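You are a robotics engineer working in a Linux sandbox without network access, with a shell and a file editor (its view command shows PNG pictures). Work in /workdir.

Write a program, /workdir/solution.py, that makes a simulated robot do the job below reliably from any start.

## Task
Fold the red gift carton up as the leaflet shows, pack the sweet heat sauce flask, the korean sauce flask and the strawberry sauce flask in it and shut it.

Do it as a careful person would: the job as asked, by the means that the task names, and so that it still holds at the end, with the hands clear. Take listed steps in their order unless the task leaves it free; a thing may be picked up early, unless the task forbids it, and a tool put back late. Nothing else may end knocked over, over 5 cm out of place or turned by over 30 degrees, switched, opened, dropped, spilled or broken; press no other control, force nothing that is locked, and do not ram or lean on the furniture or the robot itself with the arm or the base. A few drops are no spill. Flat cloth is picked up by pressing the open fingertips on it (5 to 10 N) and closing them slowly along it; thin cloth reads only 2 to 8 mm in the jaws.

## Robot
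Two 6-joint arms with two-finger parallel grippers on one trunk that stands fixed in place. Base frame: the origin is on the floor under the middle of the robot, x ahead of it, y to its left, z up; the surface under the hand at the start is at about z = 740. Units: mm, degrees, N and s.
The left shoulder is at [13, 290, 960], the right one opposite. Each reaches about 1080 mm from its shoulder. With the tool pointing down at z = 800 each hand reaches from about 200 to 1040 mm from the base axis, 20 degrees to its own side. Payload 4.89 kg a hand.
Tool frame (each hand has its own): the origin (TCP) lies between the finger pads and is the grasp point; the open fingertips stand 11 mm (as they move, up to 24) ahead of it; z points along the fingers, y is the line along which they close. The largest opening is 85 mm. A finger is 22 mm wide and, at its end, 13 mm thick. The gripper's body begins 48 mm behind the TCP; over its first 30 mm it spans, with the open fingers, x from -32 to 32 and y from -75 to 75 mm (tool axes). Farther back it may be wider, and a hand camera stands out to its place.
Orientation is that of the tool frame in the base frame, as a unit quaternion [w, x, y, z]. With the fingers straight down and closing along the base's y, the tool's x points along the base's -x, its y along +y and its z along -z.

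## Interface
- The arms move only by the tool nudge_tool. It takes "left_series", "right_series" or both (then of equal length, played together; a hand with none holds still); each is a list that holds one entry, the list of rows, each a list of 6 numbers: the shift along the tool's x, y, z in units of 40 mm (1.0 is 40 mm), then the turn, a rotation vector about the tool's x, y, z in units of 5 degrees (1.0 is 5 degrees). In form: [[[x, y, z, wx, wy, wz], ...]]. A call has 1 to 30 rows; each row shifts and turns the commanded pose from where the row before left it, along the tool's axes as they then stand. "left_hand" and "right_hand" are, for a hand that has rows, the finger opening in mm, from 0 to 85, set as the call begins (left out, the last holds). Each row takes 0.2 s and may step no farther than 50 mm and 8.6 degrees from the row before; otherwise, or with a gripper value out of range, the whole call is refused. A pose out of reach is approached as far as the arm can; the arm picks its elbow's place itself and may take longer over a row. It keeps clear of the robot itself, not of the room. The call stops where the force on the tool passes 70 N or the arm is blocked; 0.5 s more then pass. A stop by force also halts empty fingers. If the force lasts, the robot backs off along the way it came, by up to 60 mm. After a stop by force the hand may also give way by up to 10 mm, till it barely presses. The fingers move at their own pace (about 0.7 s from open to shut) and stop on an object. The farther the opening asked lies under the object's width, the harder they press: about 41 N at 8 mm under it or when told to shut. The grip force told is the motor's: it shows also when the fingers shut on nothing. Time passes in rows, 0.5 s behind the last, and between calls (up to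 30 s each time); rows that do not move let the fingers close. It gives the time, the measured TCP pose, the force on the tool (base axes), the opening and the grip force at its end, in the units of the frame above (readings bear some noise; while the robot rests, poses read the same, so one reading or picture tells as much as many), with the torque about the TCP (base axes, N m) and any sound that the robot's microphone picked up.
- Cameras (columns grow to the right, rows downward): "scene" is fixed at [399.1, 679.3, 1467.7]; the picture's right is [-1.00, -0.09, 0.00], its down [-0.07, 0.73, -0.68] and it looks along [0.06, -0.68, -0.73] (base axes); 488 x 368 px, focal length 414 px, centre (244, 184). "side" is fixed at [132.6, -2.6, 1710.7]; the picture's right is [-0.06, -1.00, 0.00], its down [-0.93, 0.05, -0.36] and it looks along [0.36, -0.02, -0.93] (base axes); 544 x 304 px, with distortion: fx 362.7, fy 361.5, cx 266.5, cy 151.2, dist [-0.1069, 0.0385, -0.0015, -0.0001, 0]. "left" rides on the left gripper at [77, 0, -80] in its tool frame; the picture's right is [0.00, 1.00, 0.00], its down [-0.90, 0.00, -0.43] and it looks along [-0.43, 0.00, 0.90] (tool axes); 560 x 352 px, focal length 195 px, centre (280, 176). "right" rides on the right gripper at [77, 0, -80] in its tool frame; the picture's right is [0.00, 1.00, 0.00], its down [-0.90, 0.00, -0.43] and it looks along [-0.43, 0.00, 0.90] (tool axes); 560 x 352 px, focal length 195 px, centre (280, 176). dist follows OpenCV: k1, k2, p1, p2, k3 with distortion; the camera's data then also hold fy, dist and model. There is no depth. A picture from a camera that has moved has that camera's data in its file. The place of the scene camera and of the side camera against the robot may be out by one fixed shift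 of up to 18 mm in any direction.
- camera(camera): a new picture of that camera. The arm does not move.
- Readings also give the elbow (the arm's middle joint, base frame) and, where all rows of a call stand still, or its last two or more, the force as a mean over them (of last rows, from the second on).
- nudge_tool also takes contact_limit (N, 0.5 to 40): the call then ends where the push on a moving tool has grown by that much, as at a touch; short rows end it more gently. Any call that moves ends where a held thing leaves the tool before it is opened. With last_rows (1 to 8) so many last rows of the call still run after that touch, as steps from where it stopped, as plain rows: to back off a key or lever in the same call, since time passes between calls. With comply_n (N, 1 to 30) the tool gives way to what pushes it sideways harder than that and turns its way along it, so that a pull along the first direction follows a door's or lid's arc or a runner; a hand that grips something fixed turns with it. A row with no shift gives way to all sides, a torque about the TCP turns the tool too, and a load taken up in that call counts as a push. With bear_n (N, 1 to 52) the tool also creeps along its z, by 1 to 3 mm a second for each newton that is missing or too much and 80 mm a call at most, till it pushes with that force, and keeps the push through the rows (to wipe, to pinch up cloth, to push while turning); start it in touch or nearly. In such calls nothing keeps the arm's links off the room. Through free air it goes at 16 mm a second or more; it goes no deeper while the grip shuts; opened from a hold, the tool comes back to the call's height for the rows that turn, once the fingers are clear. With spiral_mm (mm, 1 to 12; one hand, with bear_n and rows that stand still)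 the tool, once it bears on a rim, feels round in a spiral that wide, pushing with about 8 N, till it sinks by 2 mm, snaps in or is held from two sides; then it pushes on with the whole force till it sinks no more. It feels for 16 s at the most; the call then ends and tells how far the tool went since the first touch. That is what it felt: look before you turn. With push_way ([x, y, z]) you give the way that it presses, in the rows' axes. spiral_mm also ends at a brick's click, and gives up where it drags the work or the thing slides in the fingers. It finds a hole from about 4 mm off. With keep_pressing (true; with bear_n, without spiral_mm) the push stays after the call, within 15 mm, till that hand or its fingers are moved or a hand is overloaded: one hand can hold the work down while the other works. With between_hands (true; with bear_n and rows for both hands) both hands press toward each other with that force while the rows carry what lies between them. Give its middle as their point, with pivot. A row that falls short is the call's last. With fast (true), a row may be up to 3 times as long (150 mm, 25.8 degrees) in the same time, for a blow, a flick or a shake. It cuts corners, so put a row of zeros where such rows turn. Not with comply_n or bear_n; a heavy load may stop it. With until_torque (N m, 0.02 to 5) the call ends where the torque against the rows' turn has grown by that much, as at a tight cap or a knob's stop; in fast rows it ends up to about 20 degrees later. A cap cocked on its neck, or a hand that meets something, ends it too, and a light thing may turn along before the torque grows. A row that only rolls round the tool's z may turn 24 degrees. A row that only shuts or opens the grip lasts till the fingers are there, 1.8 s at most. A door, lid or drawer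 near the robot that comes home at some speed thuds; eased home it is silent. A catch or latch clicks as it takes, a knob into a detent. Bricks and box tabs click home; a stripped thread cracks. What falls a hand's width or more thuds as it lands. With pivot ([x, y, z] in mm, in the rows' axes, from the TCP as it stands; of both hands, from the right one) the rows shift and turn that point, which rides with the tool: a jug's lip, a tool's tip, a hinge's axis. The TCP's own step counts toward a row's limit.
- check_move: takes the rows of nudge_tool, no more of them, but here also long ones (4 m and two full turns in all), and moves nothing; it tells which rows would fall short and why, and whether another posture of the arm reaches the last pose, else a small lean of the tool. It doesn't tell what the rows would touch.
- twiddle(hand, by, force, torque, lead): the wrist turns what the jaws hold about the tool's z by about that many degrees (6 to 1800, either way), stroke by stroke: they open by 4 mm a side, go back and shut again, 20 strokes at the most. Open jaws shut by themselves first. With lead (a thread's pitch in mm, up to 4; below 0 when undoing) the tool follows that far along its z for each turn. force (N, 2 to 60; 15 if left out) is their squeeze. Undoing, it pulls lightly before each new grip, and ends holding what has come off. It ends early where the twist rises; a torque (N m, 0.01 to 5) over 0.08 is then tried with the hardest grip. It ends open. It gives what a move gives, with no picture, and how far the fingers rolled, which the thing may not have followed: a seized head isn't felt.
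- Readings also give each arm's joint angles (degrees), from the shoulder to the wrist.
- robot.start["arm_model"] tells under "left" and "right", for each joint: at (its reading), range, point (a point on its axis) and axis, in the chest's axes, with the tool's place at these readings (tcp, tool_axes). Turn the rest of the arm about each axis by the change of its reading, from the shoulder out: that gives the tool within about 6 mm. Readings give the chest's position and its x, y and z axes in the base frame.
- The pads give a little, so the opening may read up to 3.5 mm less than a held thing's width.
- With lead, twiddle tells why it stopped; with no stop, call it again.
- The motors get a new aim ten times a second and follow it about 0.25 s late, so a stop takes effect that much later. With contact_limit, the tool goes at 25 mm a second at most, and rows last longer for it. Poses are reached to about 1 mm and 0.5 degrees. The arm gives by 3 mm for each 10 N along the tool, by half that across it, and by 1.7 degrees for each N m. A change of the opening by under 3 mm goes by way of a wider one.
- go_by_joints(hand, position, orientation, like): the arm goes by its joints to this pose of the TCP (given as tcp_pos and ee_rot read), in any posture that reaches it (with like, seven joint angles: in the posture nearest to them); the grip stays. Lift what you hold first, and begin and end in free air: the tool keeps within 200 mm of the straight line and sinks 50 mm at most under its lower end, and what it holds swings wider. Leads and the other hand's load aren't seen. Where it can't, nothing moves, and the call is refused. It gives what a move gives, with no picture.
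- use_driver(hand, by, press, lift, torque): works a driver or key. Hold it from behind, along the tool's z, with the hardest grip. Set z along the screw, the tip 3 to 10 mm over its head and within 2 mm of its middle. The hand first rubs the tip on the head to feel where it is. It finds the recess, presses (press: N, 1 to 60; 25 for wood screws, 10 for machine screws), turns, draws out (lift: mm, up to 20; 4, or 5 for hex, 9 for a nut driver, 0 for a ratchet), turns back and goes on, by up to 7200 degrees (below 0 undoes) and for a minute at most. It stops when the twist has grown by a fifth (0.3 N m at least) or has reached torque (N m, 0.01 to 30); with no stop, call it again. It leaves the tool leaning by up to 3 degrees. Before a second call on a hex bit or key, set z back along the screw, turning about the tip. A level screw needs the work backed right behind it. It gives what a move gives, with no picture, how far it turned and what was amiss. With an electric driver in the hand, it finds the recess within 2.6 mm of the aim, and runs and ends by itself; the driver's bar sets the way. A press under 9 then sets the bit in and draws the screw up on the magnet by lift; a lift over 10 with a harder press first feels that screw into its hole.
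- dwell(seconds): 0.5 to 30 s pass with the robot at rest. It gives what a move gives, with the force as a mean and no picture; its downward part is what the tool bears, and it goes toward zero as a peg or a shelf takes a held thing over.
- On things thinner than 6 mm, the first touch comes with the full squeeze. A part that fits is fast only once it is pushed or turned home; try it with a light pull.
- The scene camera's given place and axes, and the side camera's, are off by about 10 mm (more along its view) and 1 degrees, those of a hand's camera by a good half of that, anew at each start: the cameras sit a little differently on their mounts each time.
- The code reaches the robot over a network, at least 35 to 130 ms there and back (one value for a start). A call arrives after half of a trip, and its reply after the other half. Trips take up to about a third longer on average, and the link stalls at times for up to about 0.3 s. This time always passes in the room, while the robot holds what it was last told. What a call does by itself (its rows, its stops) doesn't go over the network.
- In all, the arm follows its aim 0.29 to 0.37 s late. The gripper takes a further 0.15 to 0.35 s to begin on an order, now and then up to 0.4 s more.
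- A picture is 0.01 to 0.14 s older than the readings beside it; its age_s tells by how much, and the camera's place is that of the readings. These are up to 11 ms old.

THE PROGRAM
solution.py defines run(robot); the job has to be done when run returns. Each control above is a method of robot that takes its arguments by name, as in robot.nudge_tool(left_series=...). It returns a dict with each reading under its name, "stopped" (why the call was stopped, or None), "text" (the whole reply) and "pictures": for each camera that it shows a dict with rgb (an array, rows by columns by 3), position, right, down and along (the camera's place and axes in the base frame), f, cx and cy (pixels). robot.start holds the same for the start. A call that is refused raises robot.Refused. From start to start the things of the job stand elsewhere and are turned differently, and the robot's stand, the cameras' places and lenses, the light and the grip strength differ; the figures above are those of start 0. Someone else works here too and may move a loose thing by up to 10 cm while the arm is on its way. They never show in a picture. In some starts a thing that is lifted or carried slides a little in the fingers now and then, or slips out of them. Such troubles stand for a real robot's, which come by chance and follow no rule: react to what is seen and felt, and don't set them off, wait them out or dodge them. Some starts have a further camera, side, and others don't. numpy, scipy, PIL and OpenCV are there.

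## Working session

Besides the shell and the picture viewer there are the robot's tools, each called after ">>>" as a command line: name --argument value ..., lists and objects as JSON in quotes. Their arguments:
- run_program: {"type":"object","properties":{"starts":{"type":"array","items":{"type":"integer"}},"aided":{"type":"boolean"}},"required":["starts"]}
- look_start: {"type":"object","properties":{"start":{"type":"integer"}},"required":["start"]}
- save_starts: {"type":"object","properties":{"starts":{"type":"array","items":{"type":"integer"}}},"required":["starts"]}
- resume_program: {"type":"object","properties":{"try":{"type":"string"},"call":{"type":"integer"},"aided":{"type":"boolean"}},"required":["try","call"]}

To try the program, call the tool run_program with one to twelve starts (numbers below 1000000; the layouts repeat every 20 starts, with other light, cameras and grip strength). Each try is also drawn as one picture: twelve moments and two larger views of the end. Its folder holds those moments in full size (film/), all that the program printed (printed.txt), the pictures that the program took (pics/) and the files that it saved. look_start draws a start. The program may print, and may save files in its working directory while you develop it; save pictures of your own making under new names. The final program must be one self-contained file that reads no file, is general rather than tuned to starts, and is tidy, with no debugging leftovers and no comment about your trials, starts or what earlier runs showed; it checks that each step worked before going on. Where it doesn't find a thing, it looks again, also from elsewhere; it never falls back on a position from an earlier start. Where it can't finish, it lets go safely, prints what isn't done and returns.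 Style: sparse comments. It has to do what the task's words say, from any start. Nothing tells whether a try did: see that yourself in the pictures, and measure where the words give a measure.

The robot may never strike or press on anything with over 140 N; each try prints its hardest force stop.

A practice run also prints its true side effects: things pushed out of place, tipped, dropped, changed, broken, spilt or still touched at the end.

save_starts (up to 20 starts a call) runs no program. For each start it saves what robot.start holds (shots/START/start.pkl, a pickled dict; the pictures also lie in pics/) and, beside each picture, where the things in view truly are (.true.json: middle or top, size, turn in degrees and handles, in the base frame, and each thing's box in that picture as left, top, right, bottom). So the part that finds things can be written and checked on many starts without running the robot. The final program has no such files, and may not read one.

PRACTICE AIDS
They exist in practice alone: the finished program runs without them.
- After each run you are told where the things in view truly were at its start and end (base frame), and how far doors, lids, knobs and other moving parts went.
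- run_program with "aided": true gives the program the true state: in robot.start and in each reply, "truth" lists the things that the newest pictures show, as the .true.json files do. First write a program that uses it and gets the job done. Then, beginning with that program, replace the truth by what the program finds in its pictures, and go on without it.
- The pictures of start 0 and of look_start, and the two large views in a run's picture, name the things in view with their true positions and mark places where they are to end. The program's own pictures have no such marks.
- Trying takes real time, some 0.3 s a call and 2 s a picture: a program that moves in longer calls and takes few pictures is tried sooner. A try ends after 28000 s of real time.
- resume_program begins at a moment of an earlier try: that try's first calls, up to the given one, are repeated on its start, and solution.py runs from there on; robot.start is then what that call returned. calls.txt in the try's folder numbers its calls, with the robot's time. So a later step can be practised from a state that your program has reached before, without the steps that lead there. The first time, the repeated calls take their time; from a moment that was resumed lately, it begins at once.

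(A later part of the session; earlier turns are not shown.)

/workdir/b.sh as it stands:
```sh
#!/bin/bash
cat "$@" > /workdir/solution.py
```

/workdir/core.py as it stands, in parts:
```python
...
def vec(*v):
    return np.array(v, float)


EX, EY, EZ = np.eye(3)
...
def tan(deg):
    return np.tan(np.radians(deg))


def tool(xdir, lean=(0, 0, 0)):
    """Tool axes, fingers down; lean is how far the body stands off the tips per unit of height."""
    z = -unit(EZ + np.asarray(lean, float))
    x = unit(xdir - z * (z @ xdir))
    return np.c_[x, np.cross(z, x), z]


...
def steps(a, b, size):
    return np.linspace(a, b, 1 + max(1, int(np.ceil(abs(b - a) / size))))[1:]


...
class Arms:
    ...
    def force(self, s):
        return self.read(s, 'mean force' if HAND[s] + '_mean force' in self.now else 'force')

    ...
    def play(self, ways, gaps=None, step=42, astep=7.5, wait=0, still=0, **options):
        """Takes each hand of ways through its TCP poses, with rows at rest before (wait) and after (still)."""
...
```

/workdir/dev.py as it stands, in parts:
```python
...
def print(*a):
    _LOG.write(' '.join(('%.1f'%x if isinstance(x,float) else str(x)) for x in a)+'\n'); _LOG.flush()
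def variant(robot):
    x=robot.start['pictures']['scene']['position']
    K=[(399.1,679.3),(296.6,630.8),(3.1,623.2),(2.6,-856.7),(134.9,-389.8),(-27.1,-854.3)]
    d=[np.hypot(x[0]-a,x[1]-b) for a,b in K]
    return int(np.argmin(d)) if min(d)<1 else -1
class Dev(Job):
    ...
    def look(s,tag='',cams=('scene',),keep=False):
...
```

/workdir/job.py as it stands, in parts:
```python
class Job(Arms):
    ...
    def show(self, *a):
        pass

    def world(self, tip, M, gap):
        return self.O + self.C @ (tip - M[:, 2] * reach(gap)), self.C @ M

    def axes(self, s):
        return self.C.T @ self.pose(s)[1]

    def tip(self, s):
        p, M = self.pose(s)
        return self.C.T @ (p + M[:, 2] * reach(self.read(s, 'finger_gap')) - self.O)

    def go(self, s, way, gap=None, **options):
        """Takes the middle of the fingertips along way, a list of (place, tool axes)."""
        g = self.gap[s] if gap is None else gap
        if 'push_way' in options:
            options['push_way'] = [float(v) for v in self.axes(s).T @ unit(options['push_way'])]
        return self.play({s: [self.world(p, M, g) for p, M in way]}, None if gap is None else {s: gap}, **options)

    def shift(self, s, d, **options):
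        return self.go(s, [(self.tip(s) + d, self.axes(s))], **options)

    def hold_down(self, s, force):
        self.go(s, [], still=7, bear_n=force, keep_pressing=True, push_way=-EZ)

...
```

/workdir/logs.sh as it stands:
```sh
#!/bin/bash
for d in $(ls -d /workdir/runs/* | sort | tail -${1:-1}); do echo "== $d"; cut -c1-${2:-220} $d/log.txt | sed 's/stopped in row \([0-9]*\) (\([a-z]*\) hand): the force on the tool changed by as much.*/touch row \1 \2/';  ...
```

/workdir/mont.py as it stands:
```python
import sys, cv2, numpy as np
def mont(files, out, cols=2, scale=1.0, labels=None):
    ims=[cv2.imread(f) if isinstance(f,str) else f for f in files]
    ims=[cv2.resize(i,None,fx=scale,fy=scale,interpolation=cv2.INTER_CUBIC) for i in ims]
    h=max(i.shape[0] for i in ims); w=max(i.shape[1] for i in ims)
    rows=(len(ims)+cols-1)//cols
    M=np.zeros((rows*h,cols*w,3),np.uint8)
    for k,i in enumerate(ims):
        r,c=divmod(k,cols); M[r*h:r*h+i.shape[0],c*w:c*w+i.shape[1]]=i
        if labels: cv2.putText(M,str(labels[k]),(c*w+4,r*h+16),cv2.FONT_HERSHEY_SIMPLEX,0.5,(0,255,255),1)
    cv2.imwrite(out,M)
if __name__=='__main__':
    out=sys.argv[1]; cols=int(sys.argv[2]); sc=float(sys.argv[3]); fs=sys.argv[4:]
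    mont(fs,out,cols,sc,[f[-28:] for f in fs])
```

>>> run_program --starts '[0,40,13]' --aided true

```text
start 0: the program ran to its end; ended at 61 s after 39 calls; force stops 0; side effects: gift box right side is still touched; picture: runs/012_start0/film.png
truly, at the start (base frame, mm): red gift carton middle [472.0, 132.0, 741.0], turned -77.0 degrees; sweet heat sauce flask middle [569.0, -274.0, 752.0], turned 79.0 degrees; red gift carton inside top [476.0, 133.0, 743.0], turned -77.0 degrees; korean sauce flask middle [490.0, -254.0, 752.0], turned 72.0 degrees; strawberry sauce flask middle [410.0, -234.0, 752.0], turned 78.0 degrees; gift carton leaflet middle [803.0, -158.0, 873.0], turned -85.0 degrees; red gift carton right back ear middle [578.0, 52.0, 741.0], turned to 0.0 degrees (shut 90.0, open 0.0); red gift carton back wall middle [557.0, 152.0, 741.0], turned to -0.0 degrees (shut 90.0, open 0.0); red gift carton right outer wall middle [499.0, 16.0, 741.0], turned to 0.0 degrees (shut 90.0, open 0.0); red gift carton right lid wing middle [661.0, 76.0, 741.0], turned to 0.0 degrees (shut 90.0, open 0.0); red gift carton lid middle [640.0, 171.0, 741.0], turned to -0.0 degrees (shut 90.0, open 0.0); cream flask tray middle [489.0, -257.0, 747.0], turned 76.0 degrees; red gift carton right wall top middle [507.0, -21.0, 741.0], turned to -0.0 degrees (shut 90.0, open 0.0); red gift carton left back ear middle [532.0, 252.0, 741.0], turned to 0.0 degrees (shut 90.0, open 0.0); red gift carton right inner wall middle [516.0, -58.0, 741.0], turned to -0.0 degrees (shut 90.0, open 0.0); red gift carton right front ear middle [412.0, 13.0, 741.0], turned to -0.0 degrees (shut 90.0, open 0.0)
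truly, at the end (base frame, mm): red gift carton middle [473.0, 132.0, 742.0], turned -77.0 degrees; sweet heat sauce flask middle [569.0, -274.0, 752.0], turned 79.0 degrees; red gift carton inside top [477.0, 133.0, 743.0], turned -77.0 degrees; korean sauce flask middle [490.0, -254.0, 752.0], turned 72.0 degrees; strawberry sauce flask middle [410.0, -234.0, 752.0], turned 78.0 degrees; red gift carton right wall top middle [508.0, -21.0, 741.0], turned to 1.7 degrees (shut 90.0, open 0.0); red gift carton right outer wall middle [500.0, 16.0, 741.0], turned to -0.2 degrees (shut 90.0, open 0.0); red gift carton right inner wall middle [517.0, -58.0, 742.0], turned to -0.0 degrees (shut 90.0, open 0.0); red gift carton right front ear middle [413.0, 13.0, 742.0], turned to 0.0 degrees (shut 90.0, open 0.0); red gift carton right back ear middle [579.0, 51.0, 742.0], turned to -0.0 degrees (shut 90.0, open 0.0); red gift carton front wall middle [389.0, 113.0, 742.0], turned to 0.1 degrees (shut 90.0, open 0.0); red gift carton back wall middle [558.0, 152.0, 742.0], turned to 0.1 degrees (shut 90.0, open 0.0); red gift carton right lid wing middle [662.0, 75.0, 742.0], turned to -0.0 degrees (shut 90.0, open 0.0); red gift carton left front ear middle [367.0, 214.0, 742.0], turned to 0.0 degrees (shut 90.0, open 0.0); red gift carton lid middle [641.0, 171.0, 742.0], turned to -0.2 degrees (shut 90.0, open 0.0); cream flask tray middle [489.0, -257.0, 747.0], turned 76.0 degrees
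truly, parts that move: red gift carton right back ear turns from 90 (shut) to 0 (open) degrees: 0 at the start, 0 to 0 on the way, -0 at the end; red gift carton back wall turns from 90 (shut) to 0 (open) degrees: -0 at the start, -0 to 0.1 on the way, 0.1 at the end; red gift carton right outer wall turns from 90 (shut) to 0 (open) degrees: 0 at the start, -0.2 to 0 on the way, -0.2 at the end; red gift carton right lid wing turns from 90 (shut) to 0 (open) degrees: 0 at the start, 0 to 0 on the way, -0 at the end; red gift carton lid turns from 90 (shut) to 0 (open) degrees: -0 at the start, -0.3 to -0 on the way, -0.2 at the end; red gift carton right wall top turns from 90 (shut) to 0 (open) degrees: -0 at the start, -0 to 1.7 on the way, 1.7 at the end; red gift carton left back ear turns from 90 (shut) to 0 (open) degrees: 0 at the start, 0 to 0 on the way, -0 at the end; red gift carton right inner wall turns from 90 (shut) to 0 (open) degrees: -0 at the start, -0 to -0 on the way, -0 at the end

start 40: the program ran to its end; ended at 57 s after 39 calls; force stops 0; side effects: gift box right side is still touched; picture: runs/012_start40/film.png
truly, at the start (base frame, mm): red gift carton middle [472.0, 132.0, 741.0], turned -77.0 degrees; sweet heat sauce flask middle [569.0, -274.0, 752.0], turned 79.0 degrees; red gift carton inside top [476.0, 133.0, 743.0], turned -77.0 degrees; korean sauce flask middle [490.0, -254.0, 752.0], turned 72.0 degrees; strawberry sauce flask middle [410.0, -234.0, 752.0], turned 78.0 degrees; cream flask tray middle [489.0, -257.0, 747.0], turned 76.0 degrees; red gift carton back wall middle [557.0, 152.0, 741.0], turned to -0.0 degrees (shut 90.0, open 0.0); red gift carton left back ear middle [532.0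, 252.0, 741.0], turned to 0.0 degrees (shut 90.0, open 0.0); red gift carton lid middle [640.0, 171.0, 741.0], turned to -0.0 degrees (shut 90.0, open 0.0); red gift carton right back ear middle [578.0, 52.0, 741.0], turned to 0.0 degrees (shut 90.0, open 0.0); red gift carton left outer wall middle [445.0, 248.0, 741.0], turned to 0.0 degrees (shut 90.0, open 0.0); red gift carton left lid wing middle [617.0, 267.0, 741.0], turned to 0.0 degrees (shut 90.0, open 0.0); red gift carton right outer wall middle [499.0, 16.0, 741.0], turned to 0.0 degrees (shut 90.0, open 0.0); red gift carton right lid wing middle [661.0, 76.0, 741.0], turned to 0.0 degrees (shut 90.0, open 0.0); red gift carton front wall middle [387.0, 113.0, 741.0], turned to -0.0 degrees (shut 90.0, open 0.0); red gift carton left wall top middle [436.0, 286.0, 741.0], turned to -0.0 degrees (shut 90.0, open 0.0)
truly, at the end (base frame, mm): red gift carton middle [474.0, 132.0, 742.0], turned -78.0 degrees; sweet heat sauce flask middle [569.0, -274.0, 752.0], turned 79.0 degrees; red gift carton inside top [478.0, 133.0, 743.0], turned -78.0 degrees; korean sauce flask middle [490.0, -254.0, 752.0], turned 72.0 degrees; strawberry sauce flask middle [410.0, -234.0, 752.0], turned 78.0 degrees; red gift carton right wall top middle [508.0, -22.0, 741.0], turned to 1.7 degrees (shut 90.0, open 0.0); red gift carton right outer wall middle [500.0, 16.0, 741.0], turned to -0.2 degrees (shut 90.0, open 0.0); red gift carton right inner wall middle [516.0, -59.0, 742.0], turned to -0.0 degrees (shut 90.0, open 0.0); red gift carton right back ear middle [580.0, 51.0, 742.0], turned to -0.0 degrees (shut 90.0, open 0.0); red gift carton right front ear middle [413.0, 14.0, 742.0], turned to 0.1 degrees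 (shut 90.0, open 0.0); red gift carton back wall middle [559.0, 151.0, 742.0], turned to 0.1 degrees (shut 90.0, open 0.0); red gift carton front wall middle [390.0, 114.0, 742.0], turned to 0.0 degrees (shut 90.0, open 0.0); red gift carton right lid wing middle [663.0, 74.0, 742.0], turned to 0.1 degrees (shut 90.0, open 0.0); red gift carton left front ear middle [368.0, 214.0, 742.0], turned to -0.0 degrees (shut 90.0, open 0.0); red gift carton lid middle [642.0, 170.0, 742.0], turned to -0.3 degrees (shut 90.0, open 0.0); cream flask tray middle [489.0, -257.0, 747.0], turned 76.0 degrees
truly, parts that move: red gift carton back wall turns from 90 (shut) to 0 (open) degrees: -0 at the start, -0 to 0.3 on the way, 0.1 at the end; red gift carton left back ear turns from 90 (shut) to 0 (open) degrees: 0 at the start, 0 to 0 on the way, -0 at the end; red gift carton lid turns from 90 (shut) to 0 (open) degrees: -0 at the start, -0.5 to -0 on the way, -0.3 at the end; red gift carton right back ear turns from 90 (shut) to 0 (open) degrees: 0 at the start, 0 to 0 on the way, -0 at the end; red gift carton left outer wall turns from 90 (shut) to 0 (open) degrees: 0 at the start, 0 to 0 on the way, -0 at the end; red gift carton left lid wing turns from 90 (shut) to 0 (open) degrees: 0 at the start, 0 to 0.1 on the way, 0.1 at the end; red gift carton right outer wall turns from 90 (shut) to 0 (open) degrees: 0 at the start, -0.2 to 0 on the way, -0.2 at the end; red gift carton right lid wing turns from 90 (shut) to 0 (open) degrees: 0 at the start, 0 to 0.1 on the way, 0.1 at the end

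start 13: the program ran to its end; ended at 10 s after 8 calls; force stops 1, the hardest at 70 N; side effects: none; picture: runs/012_start13/film.png
truly, at the start (base frame, mm): red gift carton middle [514.0, 301.0, 741.0], turned 8.0 degrees; sweet heat sauce flask middle [552.0, -7.0, 752.0], turned 78.0 degrees; red gift carton inside top [514.0, 305.0, 743.0], turned 8.0 degrees; korean sauce flask middle [473.0, 14.0, 752.0], turned 71.0 degrees; strawberry sauce flask middle [393.0, 36.0, 752.0], turned 77.0 degrees; red gift carton right lid wing middle [588.0, 484.0, 741.0], turned to 0.0 degrees (shut 90.0, open 0.0); red gift carton lid middle [491.0, 472.0, 741.0], turned to -0.0 degrees (shut 90.0, open 0.0); red gift carton tuck flap middle [480.0, 553.0, 741.0], turned to -0.0 degrees (shut 90.0, open 0.0); red gift carton right back ear middle [604.0, 399.0, 741.0], turned to 0.0 degrees (shut 90.0, open 0.0); red gift carton back wall middle [502.0, 387.0, 741.0], turned to -0.0 degrees (shut 90.0, open 0.0); red gift carton left lid wing middle [394.0, 458.0, 741.0], turned to 0.0 degrees (shut 90.0, open 0.0); gift carton leaflet middle [752.0, -62.0, 873.0], turned -95.0 degrees; red gift carton left back ear middle [401.0, 372.0, 741.0], turned to 0.0 degrees (shut 90.0, open 0.0); red gift carton right outer wall middle [632.0, 317.0, 741.0], turned to 0.0 degrees (shut 90.0, open 0.0); red gift carton right wall top middle [671.0, 322.0, 741.0], turned to -0.0 degrees (shut 90.0, open 0.0); cream flask tray middle [472.0, 12.0, 747.0], turned 75.0 degrees
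truly, at the end (base frame, mm): red gift carton middle [522.0, 302.0, 742.0], turned 5.0 degrees; sweet heat sauce flask middle [552.0, -7.0, 752.0], turned 78.0 degrees; red gift carton inside top [522.0, 306.0, 743.0], turned 5.0 degrees; korean sauce flask middle [473.0, 14.0, 752.0], turned 71.0 degrees; strawberry sauce flask middle [393.0, 36.0, 752.0], turned 77.0 degrees; red gift carton left back ear middle [412.0, 378.0, 741.0], turned to -0.0 degrees (shut 90.0, open 0.0); red gift carton left outer wall middle [404.0, 291.0, 742.0], turned to -0.0 degrees (shut 90.0, open 0.0); red gift carton left wall top middle [365.0, 287.0, 742.0], turned to 0.0 degrees (shut 90.0, open 0.0); red gift carton left lid wing middle [408.0, 464.0, 742.0], turned to 0.0 degrees (shut 90.0, open 0.0); red gift carton left inner wall middle [327.0, 284.0, 742.0], turned to -0.0 degrees (shut 90.0, open 0.0); red gift carton back wall middle [514.0, 389.0, 742.0], turned to -0.0 degrees (shut 90.0, open 0.0); red gift carton right front ear middle [633.0, 227.0, 742.0], turned to 0.0 degrees (shut 90.0, open 0.0); red gift carton lid middle [506.0, 474.0, 741.0], turned to 0.0 degrees (shut 90.0, open 0.0); red gift carton left front ear middle [428.0, 207.0, 742.0], turned to 0.0 degrees (shut 90.0, open 0.0); red gift carton right outer wall middle [641.0, 314.0, 742.0], turned to 0.0 degrees (shut 90.0, open 0.0); red gift carton front wall middle [530.0, 216.0, 742.0], turned to 0.0 degrees (shut 90.0, open 0.0)
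truly, parts that move: red gift carton right lid wing turns from 90 (shut) to 0 (open) degrees: 0 at the start, 0 to 0 on the way, 0 at the end; red gift carton lid turns from 90 (shut) to 0 (open) degrees: -0 at the start, -0 to -0 on the way, 0 at the end; red gift carton tuck flap turns from 90 (shut) to 0 (open) degrees: -0 at the start, -0 to -0 on the way, -0 at the end; red gift carton right back ear turns from 90 (shut) to 0 (open) degrees: 0 at the start, 0 to 0 on the way, 0 at the end; red gift carton back wall turns from 90 (shut) to 0 (open) degrees: -0 at the start, -0 to -0 on the way, -0 at the end; red gift carton left lid wing turns from 90 (shut) to 0 (open) degrees: 0 at the start, 0 to 0 on the way, 0 at the end; red gift carton left back ear turns from 90 (shut) to 0 (open) degrees: 0 at the start, 0 to 0 on the way, -0 at the end; red gift carton right outer wall turns from 90 (shut) to 0 (open) degrees: 0 at the start, 0 to 0 on the way, 0 at the end
```

```bash
cd /workdir; ./logs.sh 3 150
```

```text
== /workdir/runs/012_start0
ANG start 0.0 [472.0, 132.0, 741.0] -77.0 0 
hold r tip [140.3  -0.8   7.3] F [-0.6 -2.8 23.5] gap 73.5 8.0
table l tip [ 35.8 300.5  -0.3] F [ 0.4 -0.7  1.9] gap 0.2 10.9
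bear l tip [ 35.  297.9  -0.1] F [0.4 2.3 0.8] gap 0.2 12.7
20 l tip [ 35.  283.9  80. ] F [0.1 0.7 0. ] gap 0.2 17.3
42 l tip [ 35.5 230.6 154. ] F [-0.4  0.5  0.3] gap 0.2 19.2
ANG lifted 19.2 [471.0, 132.0, 742.0] -77.0 0 rwt=1
105 l tip [ 32.9   5.9 209.3] F [-0.3  0.3 -0.1] gap 0.2 21.9
ANG 105 21.9 [471.0, 132.0, 742.0] -77.0 0 rwt=1
135 l tip [35.8 23.  40.1] F [ 0.1  0.2 -0.2] gap 0.2 24.0
over l tip [ 35.7 -12.1  13.2] F [ 0.1 -0.1  0.1] gap 0.2 27.0
ANG over 27.0 [472.0, 132.0, 742.0] -77.0 0 rwt=1
ANG free 30.9 [472.0, 132.0, 742.0] -77.0 0 rwt=1
table l tip [  54.5 -137.    -0.1] F [ 0.9 -1.4  1.6] gap 0.2 38.9
bear l tip [  54.8 -133.3    0.1] F [-0.9 -5.3  2.4] gap 0.2 40.6
20 l tip [  54.6 -126.7   23.6] F [-0.2  0.5  0.1] gap 0.2 44.6
42 l tip [  54.2 -105.    44.2] F [ 1.1 -0.8  0. ] gap 0.2 46.6
ANG lifted 46.6 [473.0, 132.0, 742.0] -77.0 0 rwt=1
105 l tip [ 55.3 -49.9  49.8] F [-0.2  0.5 -0.1] gap 0.2 49.3
ANG 105 49.3 [473.0, 132.0, 742.0] -77.0 0 rwt=1
135 l tip [ 55.6 -21.5  39.3] F [ 0.3 -0.3  0.1] gap 0.2 51.4
over l tip [55.1 12.6 15. ] F [-0.   0.2  0.3] gap 0.2 54.4
ANG over 54.4 [473.0, 132.0, 742.0] -77.0 0 rwt=1
ANG free 58.2 [473.0, 132.0, 742.0] -77.0 0 rwt=1
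ANG end 60.6 [473.0, 132.0, 742.0] -77.0 0 rwt=1
== /workdir/runs/012_start13
ANG start 0.0 [514.0, 301.0, 741.0] 8.0 0 
   TXT right hand out of reach, approached as far as the arm can: row 19 (row 19: joint 6 at its end (1 is at the shoulder); short by 8.0 mm and 5.0 d
   TXT right hand out of reach, approached as far as the arm can: row 1 (row 1: joint 6 at its end (1 is at the shoulder); short by 28.0 mm and 7.0 de
on l tip [-142.8   64.3   -0.2] F [-0.1  0.1  0.7] gap 0.0 7.4
on r tip [ 114.9 -115.9  131.4] F [0.2 0.  0. ] gap 0.0 7.4
   TXT right hand out of reach, approached as far as the arm can: row 1 (row 1: joint 6 at its end (1 is at the shoulder); short by 21.0 mm and 6.0 de
moved l tip [-120.1  -47.1   -0.1] F [-5.  -6.  24.9] gap 0.0 8.2
moved r tip [193.4  17.2 129.3] F [-0.2  0.4 -0.2] gap 0.0 8.2
   STOP stopped in row 2 (left hand): the force on the tool passed its limit at 70 N (the readings are from after the stop); the commanded pose is now
   TXT right hand out of reach, approached as far as the arm can: row 1 (row 1: joint 6 at its end (1 is at the shoulder); short by 14.0 mm and 7.0 de
moved l tip [-36.8 -89.2  -0. ] F [ 0.2 -0.8 -0.4] gap 0.0 9.3
moved r tip [128.2 184.2 129.4] F [-0.5  1.1  0.6] gap 0.0 9.3
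   TXT right hand out of reach, approached as far as the arm can: row 1 (row 1: joint 6 at its end (1 is at the shoulder); short by 12.0 mm and 7.0 de
ANG end 10.2 [522.0, 302.0, 742.0] 5.0 0 
== /workdir/runs/012_start40
ANG start 0.0 [472.0, 132.0, 741.0] -77.0 0 
hold r tip [141.2   0.1   7.4] F [-1.2 -2.8 23.4] gap 71.9 7.9
table l tip [ 34.6 301.7  -0.1] F [-0.2  0.1  0.9] gap 0.1 10.3
bear l tip [ 35.5 297.8  -0.2] F [0.1 2.4 1. ] gap 0.1 12.1
20 l tip [ 35.9 285.3  80.4] F [1.  0.2 0.8] gap 0.1 16.6
42 l tip [ 35.6 230.2 152.9] F [-0.1  0.2 -1. ] gap 0.1 18.6
ANG lifted 18.6 [472.0, 132.0, 742.0] -77.0 0 rwt=1
105 l tip [ 33.1   6.5 211.2] F [ 0.5  0.2 -0.4] gap 0.1 21.1
ANG 105 21.1 [472.0, 132.0, 742.0] -77.0 0 rwt=1
135 l tip [35.6 20.7 39.1] F [-0.1  1.  -0.2] gap 0.1 23.1
over l tip [35.3 -8.9 18.3] F [-0.1 -0.3 -0.3] gap 0.1 25.9
ANG over 25.9 [472.0, 132.0, 742.0] -77.0 0 rwt=1
ANG free 29.3 [472.0, 132.0, 742.0] -77.0 0 rwt=1
table l tip [  56.2 -139.6   -0.3] F [0.8 0.8 0.7] gap 0.1 36.7
bear l tip [  56.  -132.5   -0.1] F [ 0.3 -2.2  0.5] gap 0.1 38.5
20 l tip [  56.2 -125.7   23.6] F [0.7 0.2 0.4] gap 0.1 42.4
42 l tip [  56.7 -104.8   44. ] F [-0.8  0.5 -0.2] gap 0.1 44.4
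ANG lifted 44.4 [474.0, 132.0, 742.0] -78.0 0 rwt=1
105 l tip [ 54.5 -48.5  50.6] F [-0.9 -0.1 -0.3] gap 0.1 46.9
ANG 105 46.9 [474.0, 132.0, 742.0] -78.0 0 rwt=1
135 l tip [ 54.8 -22.9  38.1] F [ 0.5  0.2 -0.2] gap 0.1 48.9
over l tip [55.1  9.1 19.9] F [-0.2  0.2  0.2] gap 0.1 51.7
ANG over 51.7 [474.0, 132.0, 742.0] -78.0 0 rwt=1
ANG free 55.1 [474.0, 132.0, 742.0] -78.0 0 rwt=1
ANG end 57.3 [474.0, 132.0, 742.0] -78.0 0 rwt=1
```

```bash
cd /workdir; head -9 runs/007_start0/log.txt | cut -c1-170; cat e3.py | head -50; for s in 0 20 40 60 80 100; do echo == $s; grep -E "bear|lift|ANG" runs/006_start$s/log.txt | head -5| cut -c1-170; done; sed -n 1,8p runs/012_start40/calls.txt | cut -c1-250
```

```text
at l cmd [18.8 57.8 35. ] meas [17.7 58.6 34.9] F [ 0.3  0.5 -0.3] 5.6
at r cmd [  25.  -141.    44.1] meas [  27.4 -141.8   42.9] F [ 0.  -0.4 -0.2] 5.6
bear l cmd [17.5 58.9 25.8] meas [17.5 58.9 25.8] F [-0.6 -2.7 20. ] 8.2
fine r cmd [  25.  -137.    28.1] meas [  23.7 -138.7   28.3] F [ 0.1  0.1 -0.1] 9.2
  STOP stopped in row 6 (right hand): the force on the tool changed by as much as was asked; the commanded pose now lies on the row's line, as far along as the tool got
touch r cmd [  22.8 -136.6   23.9] meas [  22.8 -136.6   23.9] F [-0.8  0.4 -0.2] 11.0
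bear r cmd [  23.4 -133.1   24. ] meas [  23.4 -133.1   24. ] F [ 0.8 -5.5  1.3] 13.2
lift r cmd [  23.4 -126.1   69.3] meas [  23.4 -126.1   69.3] F [-1.2 -6.2 -0.1] 17.5
ANG lifted 17.5 [474.0, 133.0, 751.0] -77.0 11 {'bw': 10.9, 'fw': 10.5, 'row': 1.8, 'low': 1.7}
def run(robot):
    v=variant(robot); b=Dev(robot); W=b.W; C=b.C; show=b.show
    print('variant',v,time.time())
    if v==5:
        RR=frame((0,1,0),(0,0,1))
        b.move(left=[(A(450,200,1000),DOWN)],right=[(A(450,-100,1000),RR)],rg=0)
        cam=A(450,-100,1000)+RR@A(77,0,-80); al=RR@A(-.43,0,.9)
        RR=frame((0,np.cos(.44),np.sin(.44)),(0,0,1))
        b.go('right',A(450,0,1050)-RR@A(77,0,-80),RR)
        for g,a in((0,0),(0,90),(85,90),(40,90),(85,180)):
            b.go('left',A(450,200,970),rot('z',a)@DOWN,g=g,still=3); b.cam('right')
        b.go('right',A(450,100,975)-RR@A(77,0,-80),RR)
        for g,a in((0,180),(0,90),(60,90)):
            b.go('left',A(450,200,970),rot('z',a)@DOWN,g=g,still=3); b.cam('right')
        print(time.time())
        return
    RL=C@rot('y',-35)@rot('x',-20)@frame((0,0,-1),(-1,0,0))
    F=(4,10,4,10,6)[v]
    if v in(2,3):
        RR=C@rot('x',3)@frame((0,0,-1),(1,0,0)); g=85; off=RR@A(0,-42.6,0) if (RR@A(0,1,0))@C[:,1]>0 else RR@A(0,42.6,0)
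    else:
        RR=C@rot('x',-3 if v<2 else -15)@frame((0,0,-1),(0,-1,0)); g=0; off=RR@A(-11,0,0)
    T=lambda *p:tip(W(*p),RR,g)-off
    b.move(left=[(tip(W(-30,20,80),RL),RL),(tip(W(-30,20,15),RL),RL)],right=[(T(50,-130,120),RR),(T(50,-130,20),RR)],lg=0,rg=g)
    r=b.go('left',b.cmd['left'][0],still=8,bear_n=30,keep_pressing=True,push_way=b.pw('left',0,0,-1)); show('bear','left')
    b.fine('right',T(50,-129,6)); show('fine','right')
    r=b.go('right',T(50,-129,-5),contact_limit=3,step=1.5); show('touch','right')
    b.by('right',0,0,-0.5,still=2); show('zero','right')
    b.by('right',0,0,0,still=6,bear_n=F,push_way=b.pw('right',0,1,0)); show('bear','right')
    for d in((0,0,2),(0,0,3),(0,.5,5),(0,2,10)):
        b.by('right',*d,still=2,step=.5 if d[2]<5 else 1,bear_n=F,push_way=b.pw('right',0,1,0)); show('lift','right')
        b.angles(('right',))
    print(time.time())
== 0
bear l cmd [-42.   27.9  27.5] meas [-42.   27.9  27.5] F [-0.8 -5.3 23.2] 6.3
bear r cmd [  49.2 -136.5   24.3] meas [  49.2 -136.5   24.3] F [ 0.1 -1.6  3.4] 12.9
lift r cmd [  49.4 -132.    25.5] meas [  49.4 -132.    25.5] F [ 0.1 -1.3  0.3] 14.8
ANG  14.8 [472.0, 132.0, 741.0] -77.0 0 {}
lift r cmd [  49.6 -131.2   27.8] meas [  49.6 -131.2   27.8] F [ 1.2 -4.5 -0. ] 17.4
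== 20
bear l cmd [-43.4  28.3  27.2] meas [-43.4  28.3  27.2] F [-0.6 -5.7 23.7] 6.8
bear r cmd [  50.3 -132.4   24.5] meas [  50.3 -132.4   24.5] F [ 0.3 -2.3  3.2] 13.2
lift r cmd [  51.3 -130.1   24.7] meas [  51.3 -130.1   24.7] F [ 2.2 -7.3  0.2] 15.1
ANG  15.1 [473.0, 133.0, 741.0] -76.0 0 {}
lift r cmd [  51.8 -129.1   27.3] meas [  51.8 -129.1   27.3] F [ 3.8 -8.8 -0.1] 17.6
== 40
bear l cmd [-41.5  27.2  27.2] meas [-41.5  27.2  27.2] F [-1.  -5.4 23.6] 6.7
bear r cmd [ 50.9 -83.2  13. ] meas [ 50.9 -83.2  13. ] F [ 0.3 -1.1  2.5] 13.1
lift r cmd [ 50.9 -78.8  15.7] meas [ 50.9 -78.8  15.7] F [ 0.  -1.5  1.9] 15.0
ANG  15.0 [472.0, 132.0, 741.0] -77.0 0 {}
lift r cmd [ 51.2 -72.1  17.7] meas [ 51.2 -72.1  17.7] F [-0.1 -0.2  0.1] 17.4
== 60
bear l cmd [-42.9  28.5  27.3] meas [-42.9  28.5  27.3] F [-0.5 -5.2 23.7] 6.8
bear r cmd [ 50.9 -79.   13.1] meas [ 50.9 -79.   13.1] F [ 0.7 -4.3  2.2] 13.2
lift r cmd [ 51.5 -77.5  13.8] meas [ 51.5 -77.5  13.8] F [ 3.5 -8.6 -0.1] 15.2
ANG  15.2 [474.0, 133.0, 741.0] -76.0 0 {'fw': 0.8}
lift r cmd [ 51.7 -76.6  16. ] meas [ 51.7 -76.6  16. ] F [ 4.  -9.3 -0.2] 17.6
== 80
bear l cmd [-44.9  29.7  27.2] meas [-44.9  29.7  27.2] F [-0.5 -5.1 24. ] 6.2
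bear r cmd [  50.2 -127.6   26. ] meas [  50.2 -127.6   26. ] F [-0.5 -4.6  3.8] 12.5
lift r cmd [  50.8 -126.6   25.8] meas [  50.8 -126.6   25.8] F [ 0.9 -4.6  0.2] 14.4
ANG  14.4 [472.0, 132.0, 741.0] -77.0 0 {}
lift r cmd [  50.4 -125.6   28.4] meas [  50.4 -125.6   28.4] F [ 0.8 -5.3  0.1] 16.9
== 100
1 0.1 s camera
2 4.6 s nudge_tool
3 5.5 s nudge_tool
4 7.9 s nudge_tool
5 8.8 s nudge_tool
6 10.3 s nudge_tool
7 12.1 s nudge_tool
8 16.6 s nudge_tool
```

```bash
cd /workdir; ls runs/012_start40 runs/012_start40/pics runs/012_start40/film; python3 mont.py v/a.png 2 1.5 $(ls runs/012_start40/pics/*left.png | head -3)
```

```text
runs/012_start40:
calls.txt
film
film.png
log.txt
pics
printed.txt
solution.py

runs/012_start40/film:
00_0s.png
01_0s.png
02_12s.png
03_19s.png
04_26s.png
05_26s.png
06_35s.png
07_42s.png
08_49s.png
09_52s.png
10_57s.png
11_57s.png

runs/012_start40/pics:
000_left.json
000_left.png
000_right.json
000_right.png
000_scene.json
000_scene.png
000_side.json
000_side.png
001_scene.json
001_scene.png
013_left.json
013_left.png
015_left.json
015_left.png
019_left.json
019_left.png
020_scene.json
020_scene.png
022_left.json
022_left.png
023_scene.json
023_scene.png
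032_left.json
032_left.png
034_left.json
034_left.png
038_left.json
038_left.png
039_scene.json
039_scene.png
041_left.json
041_left.png
042_scene.json
042_scene.png
044_left.json
044_left.png
045_scene.json
045_scene.png
046_side.json
046_side.png
```

```bash
cd /workdir; for s in 0 20 40 60 80; do echo == $s; grep -E "lift|ANG" runs/006_start$s/log.txt | sed 's/cmd \[[^]]*\]//' | paste - - | cut -c1-170; done; cat e2.py | head -40; grep -E "lift|ANG|bear" runs/004_start0/log.txt | head -12 | cut -c1-170
```

```text
== 0
lift r  meas [  49.4 -132.    25.5] F [ 0.1 -1.3  0.3] 14.8	ANG  14.8 [472.0, 132.0, 741.0] -77.0 0 {}
lift r  meas [  49.6 -131.2   27.8] F [ 1.2 -4.5 -0. ] 17.4	ANG  17.4 [472.0, 132.0, 741.0] -77.0 0 {'fw': 1.9}
lift r  meas [  49.3 -130.7   33. ] F [-0.3 -3.1 -0.9] 19.8	ANG  19.8 [473.0, 132.0, 741.0] -77.0 0 {'fw': 5.5}
lift r  meas [  49.5 -119.1   43.3] F [ 0.  -0.1 -0.1] 23.4	ANG  23.4 [473.0, 132.0, 741.0] -77.0 0 {}
== 20
lift r  meas [  51.3 -130.1   24.7] F [ 2.2 -7.3  0.2] 15.1	ANG  15.1 [473.0, 133.0, 741.0] -76.0 0 {}
lift r  meas [  51.8 -129.1   27.3] F [ 3.8 -8.8 -0.1] 17.6	ANG  17.6 [474.0, 133.0, 741.0] -76.0 0 {'fw': 2.3}
lift r  meas [  52.3 -127.7   31.7] F [ 3.5 -9.5 -0.6] 20.0	ANG  20.0 [475.0, 133.0, 741.0] -76.0 0 {'fw': 5.9}
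lift r  meas [  52.2 -124.7   41.7] F [ 2.8 -8.8 -0.9] 23.4	ANG  23.4 [475.0, 133.0, 741.0] -76.0 0 {'fw': 13.8}
== 40
lift r  meas [ 50.9 -78.8  15.7] F [ 0.  -1.5  1.9] 15.0	ANG  15.0 [472.0, 132.0, 741.0] -77.0 0 {}
lift r  meas [ 51.2 -72.1  17.7] F [-0.1 -0.2  0.1] 17.4	ANG  17.4 [472.0, 132.0, 741.0] -77.0 0 {}
lift r  meas [ 51.5 -62.7  22.5] F [ 0.   0.1 -0. ] 19.8	ANG  19.8 [472.0, 132.0, 741.0] -77.0 0 {}
lift r  meas [ 50.7 -45.1  32.5] F [ 0.4 -0.   0.1] 23.2	ANG  23.2 [472.0, 132.0, 741.0] -77.0 0 {}
== 60
lift r  meas [ 51.5 -77.5  13.8] F [ 3.5 -8.6 -0.1] 15.2	ANG  15.2 [474.0, 133.0, 741.0] -76.0 0 {'fw': 0.8}
lift r  meas [ 51.7 -76.6  16. ] F [ 4.  -9.3 -0.2] 17.6	ANG  17.6 [474.0, 133.0, 741.0] -76.0 0 {'fw': 2.5}
lift r  meas [ 52.  -75.9  20.7] F [ 4.3 -9.8 -0.1] 20.1	ANG  20.1 [475.0, 133.0, 741.0] -76.0 0 {'fw': 6.1}
lift r  meas [ 51.1 -73.2  31.2] F [ 3.1 -8.9 -0.9] 23.6	ANG  23.6 [475.0, 133.0, 741.0] -76.0 0 {'fw': 14.5}
== 80
lift r  meas [  50.8 -126.6   25.8] F [ 0.9 -4.6  0.2] 14.4	ANG  14.4 [472.0, 132.0, 741.0] -77.0 0 {}
lift r  meas [  50.4 -125.6   28.4] F [ 0.8 -5.3  0.1] 16.9	ANG  16.9 [473.0, 132.0, 741.0] -76.0 0 {'fw': 1.2}
lift r  meas [  50.  -119.2   34.7] F [ 0.2  0.  -0. ] 19.3	ANG  19.3 [473.0, 132.0, 741.0] -76.0 0 {'fw': 1.0}
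lift r  meas [ 50.2 -93.6  44.5] F [0.  0.2 0. ] 22.7	ANG  22.7 [473.0, 132.0, 741.0] -76.0 0 {'fw': 1.0}
def run(robot):
    b=Bot(robot); O,C=b.box()
    W=lambda *v:O+C@A(*v)
    def show(t,h):
        e=np.degrees(Rot.from_matrix(b.pose(h)[1]@b.cmd[h][1].T).as_rotvec())
        print(t,h[0],'cmd',C.T@(b.cmd[h][0]-O),'meas',C.T@(b.pose(h)[0]-O),'rerr',e,'F',C.T@np.array(b.r.get(h+'_mean force',b.force(h))),b.r['time']); b.r.pop(h+'_mean force',None)
    def fine(h,p,R=None,**k):
        R=b.cmd[h][1] if R is None else R
        b.cmd[h]=b.pose(h); return b.go(h,p,R,**k)
    RL=C@rot('y',-35)@rot('x',-20)@frame((0,0,-1),(-1,0,0))
    tip=lambda p,R:p-R[:,2]*24.2
    RR=C@rot('x',-3)@frame((0,0,-1),(0,-1,0))
    b.move(left=[(tip(W(-30,20,80),RL),RL),(tip(W(-30,20,20),RL),RL)],right=[(tip(W(50,-142,120),RR),RR),(tip(W(50,-142,20),RR),RR)],lg=0,rg=0); show('over','left');show('over','right')
    r=b.go('left',b.cmd['left'][0],still=8,bear_n=15,keep_pressing=True,push_way=[float(v) for v in RL.T@A(0,0,-1)]); show('bear','left')
    fine('right',tip(W(50,-142,10),RR)); show('fine','right')
    for d in ((0,0,-1),(0,0,-1),(0,1,0),(1,0,0),(0,0,1),(0,0,-4)):
        b.go('right',b.cmd['right'][0]+C@A(*d)); show(str(d),'right')
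    r=b.go('right',tip(W(50,-142,-5),RR),contact_limit=2,step=1.5); show('touch','right')
    r=b.go('right',b.cmd['right'][0],still=2); show('zero','right')
    for i in range(12):
        r=b.go('right',b.cmd['right'][0]+C@A(0,5 if i==0 else 1,0),still=2); 
        f=C.T@np.array(b.r['right_mean force']); show('in','right')
        if f[1]<-3.5: break
    for i in range(3):
        r=b.go('right',b.cmd['right'][0]+C@A(0,0.2*i,3),still=2,step=1); show('lift','right')
    b.angles(('right',))
    b.angles(('scene',))
bear l cmd [-42.   28.   27.7] meas [-42.   28.   27.7] rerr [0. 0. 0.] F [-0.2 -2.2 10.2] 6.3
lift r cmd [  49.9 -129.6   27.4] meas [  50.3 -130.6   26.9] rerr [-0.   0.2 -0. ] F [ 1.1 -3.8 -0.4] 27.9
lift r cmd [  49.9 -129.4   30.4] meas [  50.3 -130.1   30.4] rerr [ 0.1  0.  -0. ] F [-0.   0.1 -0.2] 29.8
lift r cmd [  49.9 -129.    33.4] meas [  49.8 -129.1   33.5] rerr [ 0.1  0.  -0. ] F [-0.  -0.1  0.1] 31.8
ANG  31.8 [473.0, 132.0, 741.0] -77.0 0 {'fw': 1.3}
ANG  31.8 [473.0, 132.0, 741.0] -77.0 0 {'fw': 1.3}
```

```bash
cd /workdir; cat > e8.py <<'E'

def run(robot):
    v=variant(robot); b=Dev(robot)
    Mr=tool(EX,EX*tan(30)); p=vec(141,0,0)
    out,length,x=((-EY,71,55),(EY,235.5,35))[v]
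    hinge=vec(x,0,1.5)+out*51.5
    b.play({R:[b.world(p+EZ*150,Mr,70),b.world(p+EZ*16,Mr,70)],L:[b.world(hinge+out*length+EZ*120,tool(-EY),0)]},{R:70,L:0})
    b.go(R,[(p+EZ*11,Mr)]); b.hold_down(R,45); b.show('hold',R)
    for kind in ('side','pad','back'):
      for rate,push in((1.2,8),(.4,8),(.4,5),(1.2,8),(.4,8),(.4,5)):
        if kind=='side': M=tool(-EY,-out*tan(2)); g=0; off=11; up=0
        if kind=='pad': M=tool(-EX,out*tan(4)); g=70; off=-35; up=2.5
        if kind=='back': M=tool(-EX,-out*tan(2)); g=0; off=8; up=0
        start=hinge*vec(1,1,0)+out*(length+off+5)+EZ*up
        b.go(L,[(start+EZ*20,M)],gap=g)
        b.go(L,[(start+EZ*4,M)])
        b.go(L,[(start-EZ*6,M)],contact_limit=3,step=1.5)
        for _ in range(4):
            b.go(L,[],still=4,bear_n=push,push_way=-out)
            f0=b.C.T@b.force(L)
            if f0@out>2: break
        p0=b.tip(L); M=b.axes(L)
        H=list(steps(0,4,rate))+[5,6.5,8,10]+([13,17,21,26] if v else [])
        b.go(L,[(p0+EZ*h-out*h*h/2/length,M) for h in H],wait=3,still=2,bear_n=push,push_way=-out)
        print(kind,rate,push,p0,f0,'->',b.tip(L),b.C.T@b.force(L))
        b.look('',('left',))
        b.shift(L,out*8)
E
./b.sh core.py job.py dev.py e8.py
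```

```text
(no output)
```

>>> run_program --starts '[0,20]' --aided true

```text
start 0: the program ran to its end; ended at 218 s after 136 calls; force stops 0; side effects: gift box right side is still touched; picture: runs/013_start0/film.png
truly, at the start (base frame, mm): red gift carton middle [472.0, 132.0, 741.0], turned -77.0 degrees; sweet heat sauce flask middle [569.0, -274.0, 752.0], turned 79.0 degrees; red gift carton inside top [476.0, 133.0, 743.0], turned -77.0 degrees; korean sauce flask middle [490.0, -254.0, 752.0], turned 72.0 degrees; strawberry sauce flask middle [410.0, -234.0, 752.0], turned 78.0 degrees; gift carton leaflet middle [803.0, -158.0, 873.0], turned -85.0 degrees; red gift carton right back ear middle [578.0, 52.0, 741.0], turned to 0.0 degrees (shut 90.0, open 0.0); red gift carton back wall middle [557.0, 152.0, 741.0], turned to -0.0 degrees (shut 90.0, open 0.0); red gift carton right outer wall middle [499.0, 16.0, 741.0], turned to 0.0 degrees (shut 90.0, open 0.0); red gift carton right lid wing middle [661.0, 76.0, 741.0], turned to 0.0 degrees (shut 90.0, open 0.0); red gift carton lid middle [640.0, 171.0, 741.0], turned to -0.0 degrees (shut 90.0, open 0.0); cream flask tray middle [489.0, -257.0, 747.0], turned 76.0 degrees; red gift carton right wall top middle [507.0, -21.0, 741.0], turned to -0.0 degrees (shut 90.0, open 0.0); red gift carton left back ear middle [532.0, 252.0, 741.0], turned to 0.0 degrees (shut 90.0, open 0.0); red gift carton right inner wall middle [516.0, -58.0, 741.0], turned to -0.0 degrees (shut 90.0, open 0.0); red gift carton right front ear middle [412.0, 13.0, 741.0], turned to -0.0 degrees (shut 90.0, open 0.0)
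truly, at the end (base frame, mm): red gift carton middle [477.0, 133.0, 742.0], turned -78.0 degrees; sweet heat sauce flask middle [569.0, -274.0, 752.0], turned 79.0 degrees; red gift carton inside top [481.0, 134.0, 743.0], turned -78.0 degrees; korean sauce flask middle [490.0, -254.0, 752.0], turned 72.0 degrees; strawberry sauce flask middle [410.0, -234.0, 752.0], turned 78.0 degrees; red gift carton right wall top middle [511.0, -21.0, 741.0], turned to 2.3 degrees (shut 90.0, open 0.0); red gift carton right outer wall middle [503.0, 17.0, 741.0], turned to -0.2 degrees (shut 90.0, open 0.0); red gift carton right inner wall middle [519.0, -58.0, 743.0], turned to -0.0 degrees (shut 90.0, open 0.0); red gift carton right front ear middle [416.0, 14.0, 742.0], turned to 0.0 degrees (shut 90.0, open 0.0); red gift carton front wall middle [393.0, 114.0, 741.0], turned to 0.0 degrees (shut 90.0, open 0.0); red gift carton right back ear middle [583.0, 51.0, 742.0], turned to 0.0 degrees (shut 90.0, open 0.0); red gift carton left front ear middle [372.0, 215.0, 742.0], turned to -0.0 degrees (shut 90.0, open 0.0); red gift carton back wall middle [563.0, 151.0, 742.0], turned to -0.0 degrees (shut 90.0, open 0.0); red gift carton right lid wing middle [666.0, 74.0, 742.0], turned to 0.0 degrees (shut 90.0, open 0.0); red gift carton left outer wall middle [452.0, 249.0, 742.0], turned to -0.0 degrees (shut 90.0, open 0.0); red gift carton lid middle [646.0, 170.0, 742.0], turned to 0.0 degrees (shut 90.0, open 0.0)
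truly, parts that move: red gift carton right back ear turns from 90 (shut) to 0 (open) degrees: 0 at the start, 0 to 0 on the way, 0 at the end; red gift carton back wall turns from 90 (shut) to 0 (open) degrees: -0 at the start, -0.1 to -0 on the way, -0 at the end; red gift carton right outer wall turns from 90 (shut) to 0 (open) degrees: 0 at the start, -0.2 to 0 on the way, -0.2 at the end; red gift carton right lid wing turns from 90 (shut) to 0 (open) degrees: 0 at the start, 0 to 0 on the way, 0 at the end; red gift carton lid turns from 90 (shut) to 0 (open) degrees: -0 at the start, -0 to -0 on the way, 0 at the end; red gift carton right wall top turns from 90 (shut) to 0 (open) degrees: -0 at the start, -0 to 2.3 on the way, 2.3 at the end; red gift carton left back ear turns from 90 (shut) to 0 (open) degrees: 0 at the start, 0 to 0 on the way, 0 at the end; red gift carton right inner wall turns from 90 (shut) to 0 (open) degrees: -0 at the start, -0 to -0 on the way, -0 at the end

start 20: the program ran to its end; ended at 231 s after 137 calls; force stops 0; side effects: gift box right side is still touched; picture: runs/013_start20/film.png
truly, at the start (base frame, mm): red gift carton middle [472.0, 133.0, 741.0], turned -77.0 degrees; sweet heat sauce flask middle [569.0, -274.0, 752.0], turned 79.0 degrees; red gift carton inside top [475.0, 133.0, 743.0], turned -77.0 degrees; korean sauce flask middle [490.0, -254.0, 752.0], turned 72.0 degrees; strawberry sauce flask middle [410.0, -233.0, 752.0], turned 78.0 degrees; gift carton leaflet middle [803.0, -158.0, 873.0], turned -85.0 degrees; red gift carton lid middle [640.0, 172.0, 741.0], turned to -0.0 degrees (shut 90.0, open 0.0); red gift carton right lid wing middle [661.0, 76.0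, 741.0], turned to 0.0 degrees (shut 90.0, open 0.0); red gift carton back wall middle [556.0, 152.0, 741.0], turned to -0.0 degrees (shut 90.0, open 0.0); red gift carton tuck flap middle [719.0, 190.0, 741.0], turned to -0.0 degrees (shut 90.0, open 0.0); red gift carton right back ear middle [578.0, 52.0, 741.0], turned to 0.0 degrees (shut 90.0, open 0.0); red gift carton left lid wing middle [617.0, 267.0, 741.0], turned to 0.0 degrees (shut 90.0, open 0.0); red gift carton left back ear middle [532.0, 252.0, 741.0], turned to 0.0 degrees (shut 90.0, open 0.0); cream flask tray middle [489.0, -256.0, 747.0], turned 76.0 degrees; red gift carton right outer wall middle [499.0, 17.0, 741.0], turned to 0.0 degrees (shut 90.0, open 0.0); red gift carton right wall top middle [507.0, -21.0, 741.0], turned to -0.0 degrees (shut 90.0, open 0.0)
truly, at the end (base frame, mm): red gift carton middle [471.0, 131.0, 742.0], turned -76.0 degrees; sweet heat sauce flask middle [569.0, -274.0, 752.0], turned 79.0 degrees; red gift carton inside top [475.0, 132.0, 743.0], turned -76.0 degrees; korean sauce flask middle [490.0, -254.0, 752.0], turned 72.0 degrees; strawberry sauce flask middle [410.0, -233.0, 752.0], turned 78.0 degrees; red gift carton right wall top middle [509.0, -22.0, 741.0], turned to 2.3 degrees (shut 90.0, open 0.0); red gift carton right outer wall middle [500.0, 16.0, 741.0], turned to -0.2 degrees (shut 90.0, open 0.0); red gift carton right inner wall middle [519.0, -59.0, 743.0], turned to -0.0 degrees (shut 90.0, open 0.0); red gift carton tuck flap middle [717.0, 193.0, 742.0], turned to -0.1 degrees (shut 90.0, open 0.0); red gift carton right back ear middle [579.0, 52.0, 742.0], turned to -0.0 degrees (shut 90.0, open 0.0); red gift carton right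 front ear middle [413.0, 11.0, 742.0], turned to 0.0 degrees (shut 90.0, open 0.0); red gift carton lid middle [638.0, 173.0, 742.0], turned to 0.0 degrees (shut 90.0, open 0.0); red gift carton right lid wing middle [661.0, 78.0, 742.0], turned to 0.5 degrees (shut 90.0, open 0.0); red gift carton front wall middle [387.0, 110.0, 742.0], turned to 0.0 degrees (shut 90.0, open 0.0); red gift carton back wall middle [556.0, 152.0, 742.0], turned to -0.0 degrees (shut 90.0, open 0.0); red gift carton left lid wing middle [614.0, 268.0, 742.0], turned to 0.5 degrees (shut 90.0, open 0.0)
truly, parts that move: red gift carton lid turns from 90 (shut) to 0 (open) degrees: -0 at the start, -0.1 to 5.1 on the way, 0 at the end; red gift carton right lid wing turns from 90 (shut) to 0 (open) degrees: 0 at the start, 0 to 0.7 on the way, 0.5 at the end; red gift carton back wall turns from 90 (shut) to 0 (open) degrees: -0 at the start, -0.1 to 4 on the way, -0 at the end; red gift carton tuck flap turns from 90 (shut) to 0 (open) degrees: -0 at the start, -0.1 to 2.5 on the way, -0.1 at the end; red gift carton right back ear turns from 90 (shut) to 0 (open) degrees: 0 at the start, 0 to 0 on the way, -0 at the end; red gift carton left lid wing turns from 90 (shut) to 0 (open) degrees: 0 at the start, 0 to 0.6 on the way, 0.5 at the end; red gift carton left back ear turns from 90 (shut) to 0 (open) degrees: 0 at the start, 0 to 0 on the way, 0 at the end; red gift carton right outer wall turns from 90 (shut) to 0 (open) degrees: 0 at the start, -0.2 to 0 on the way, -0.2 at the end
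```

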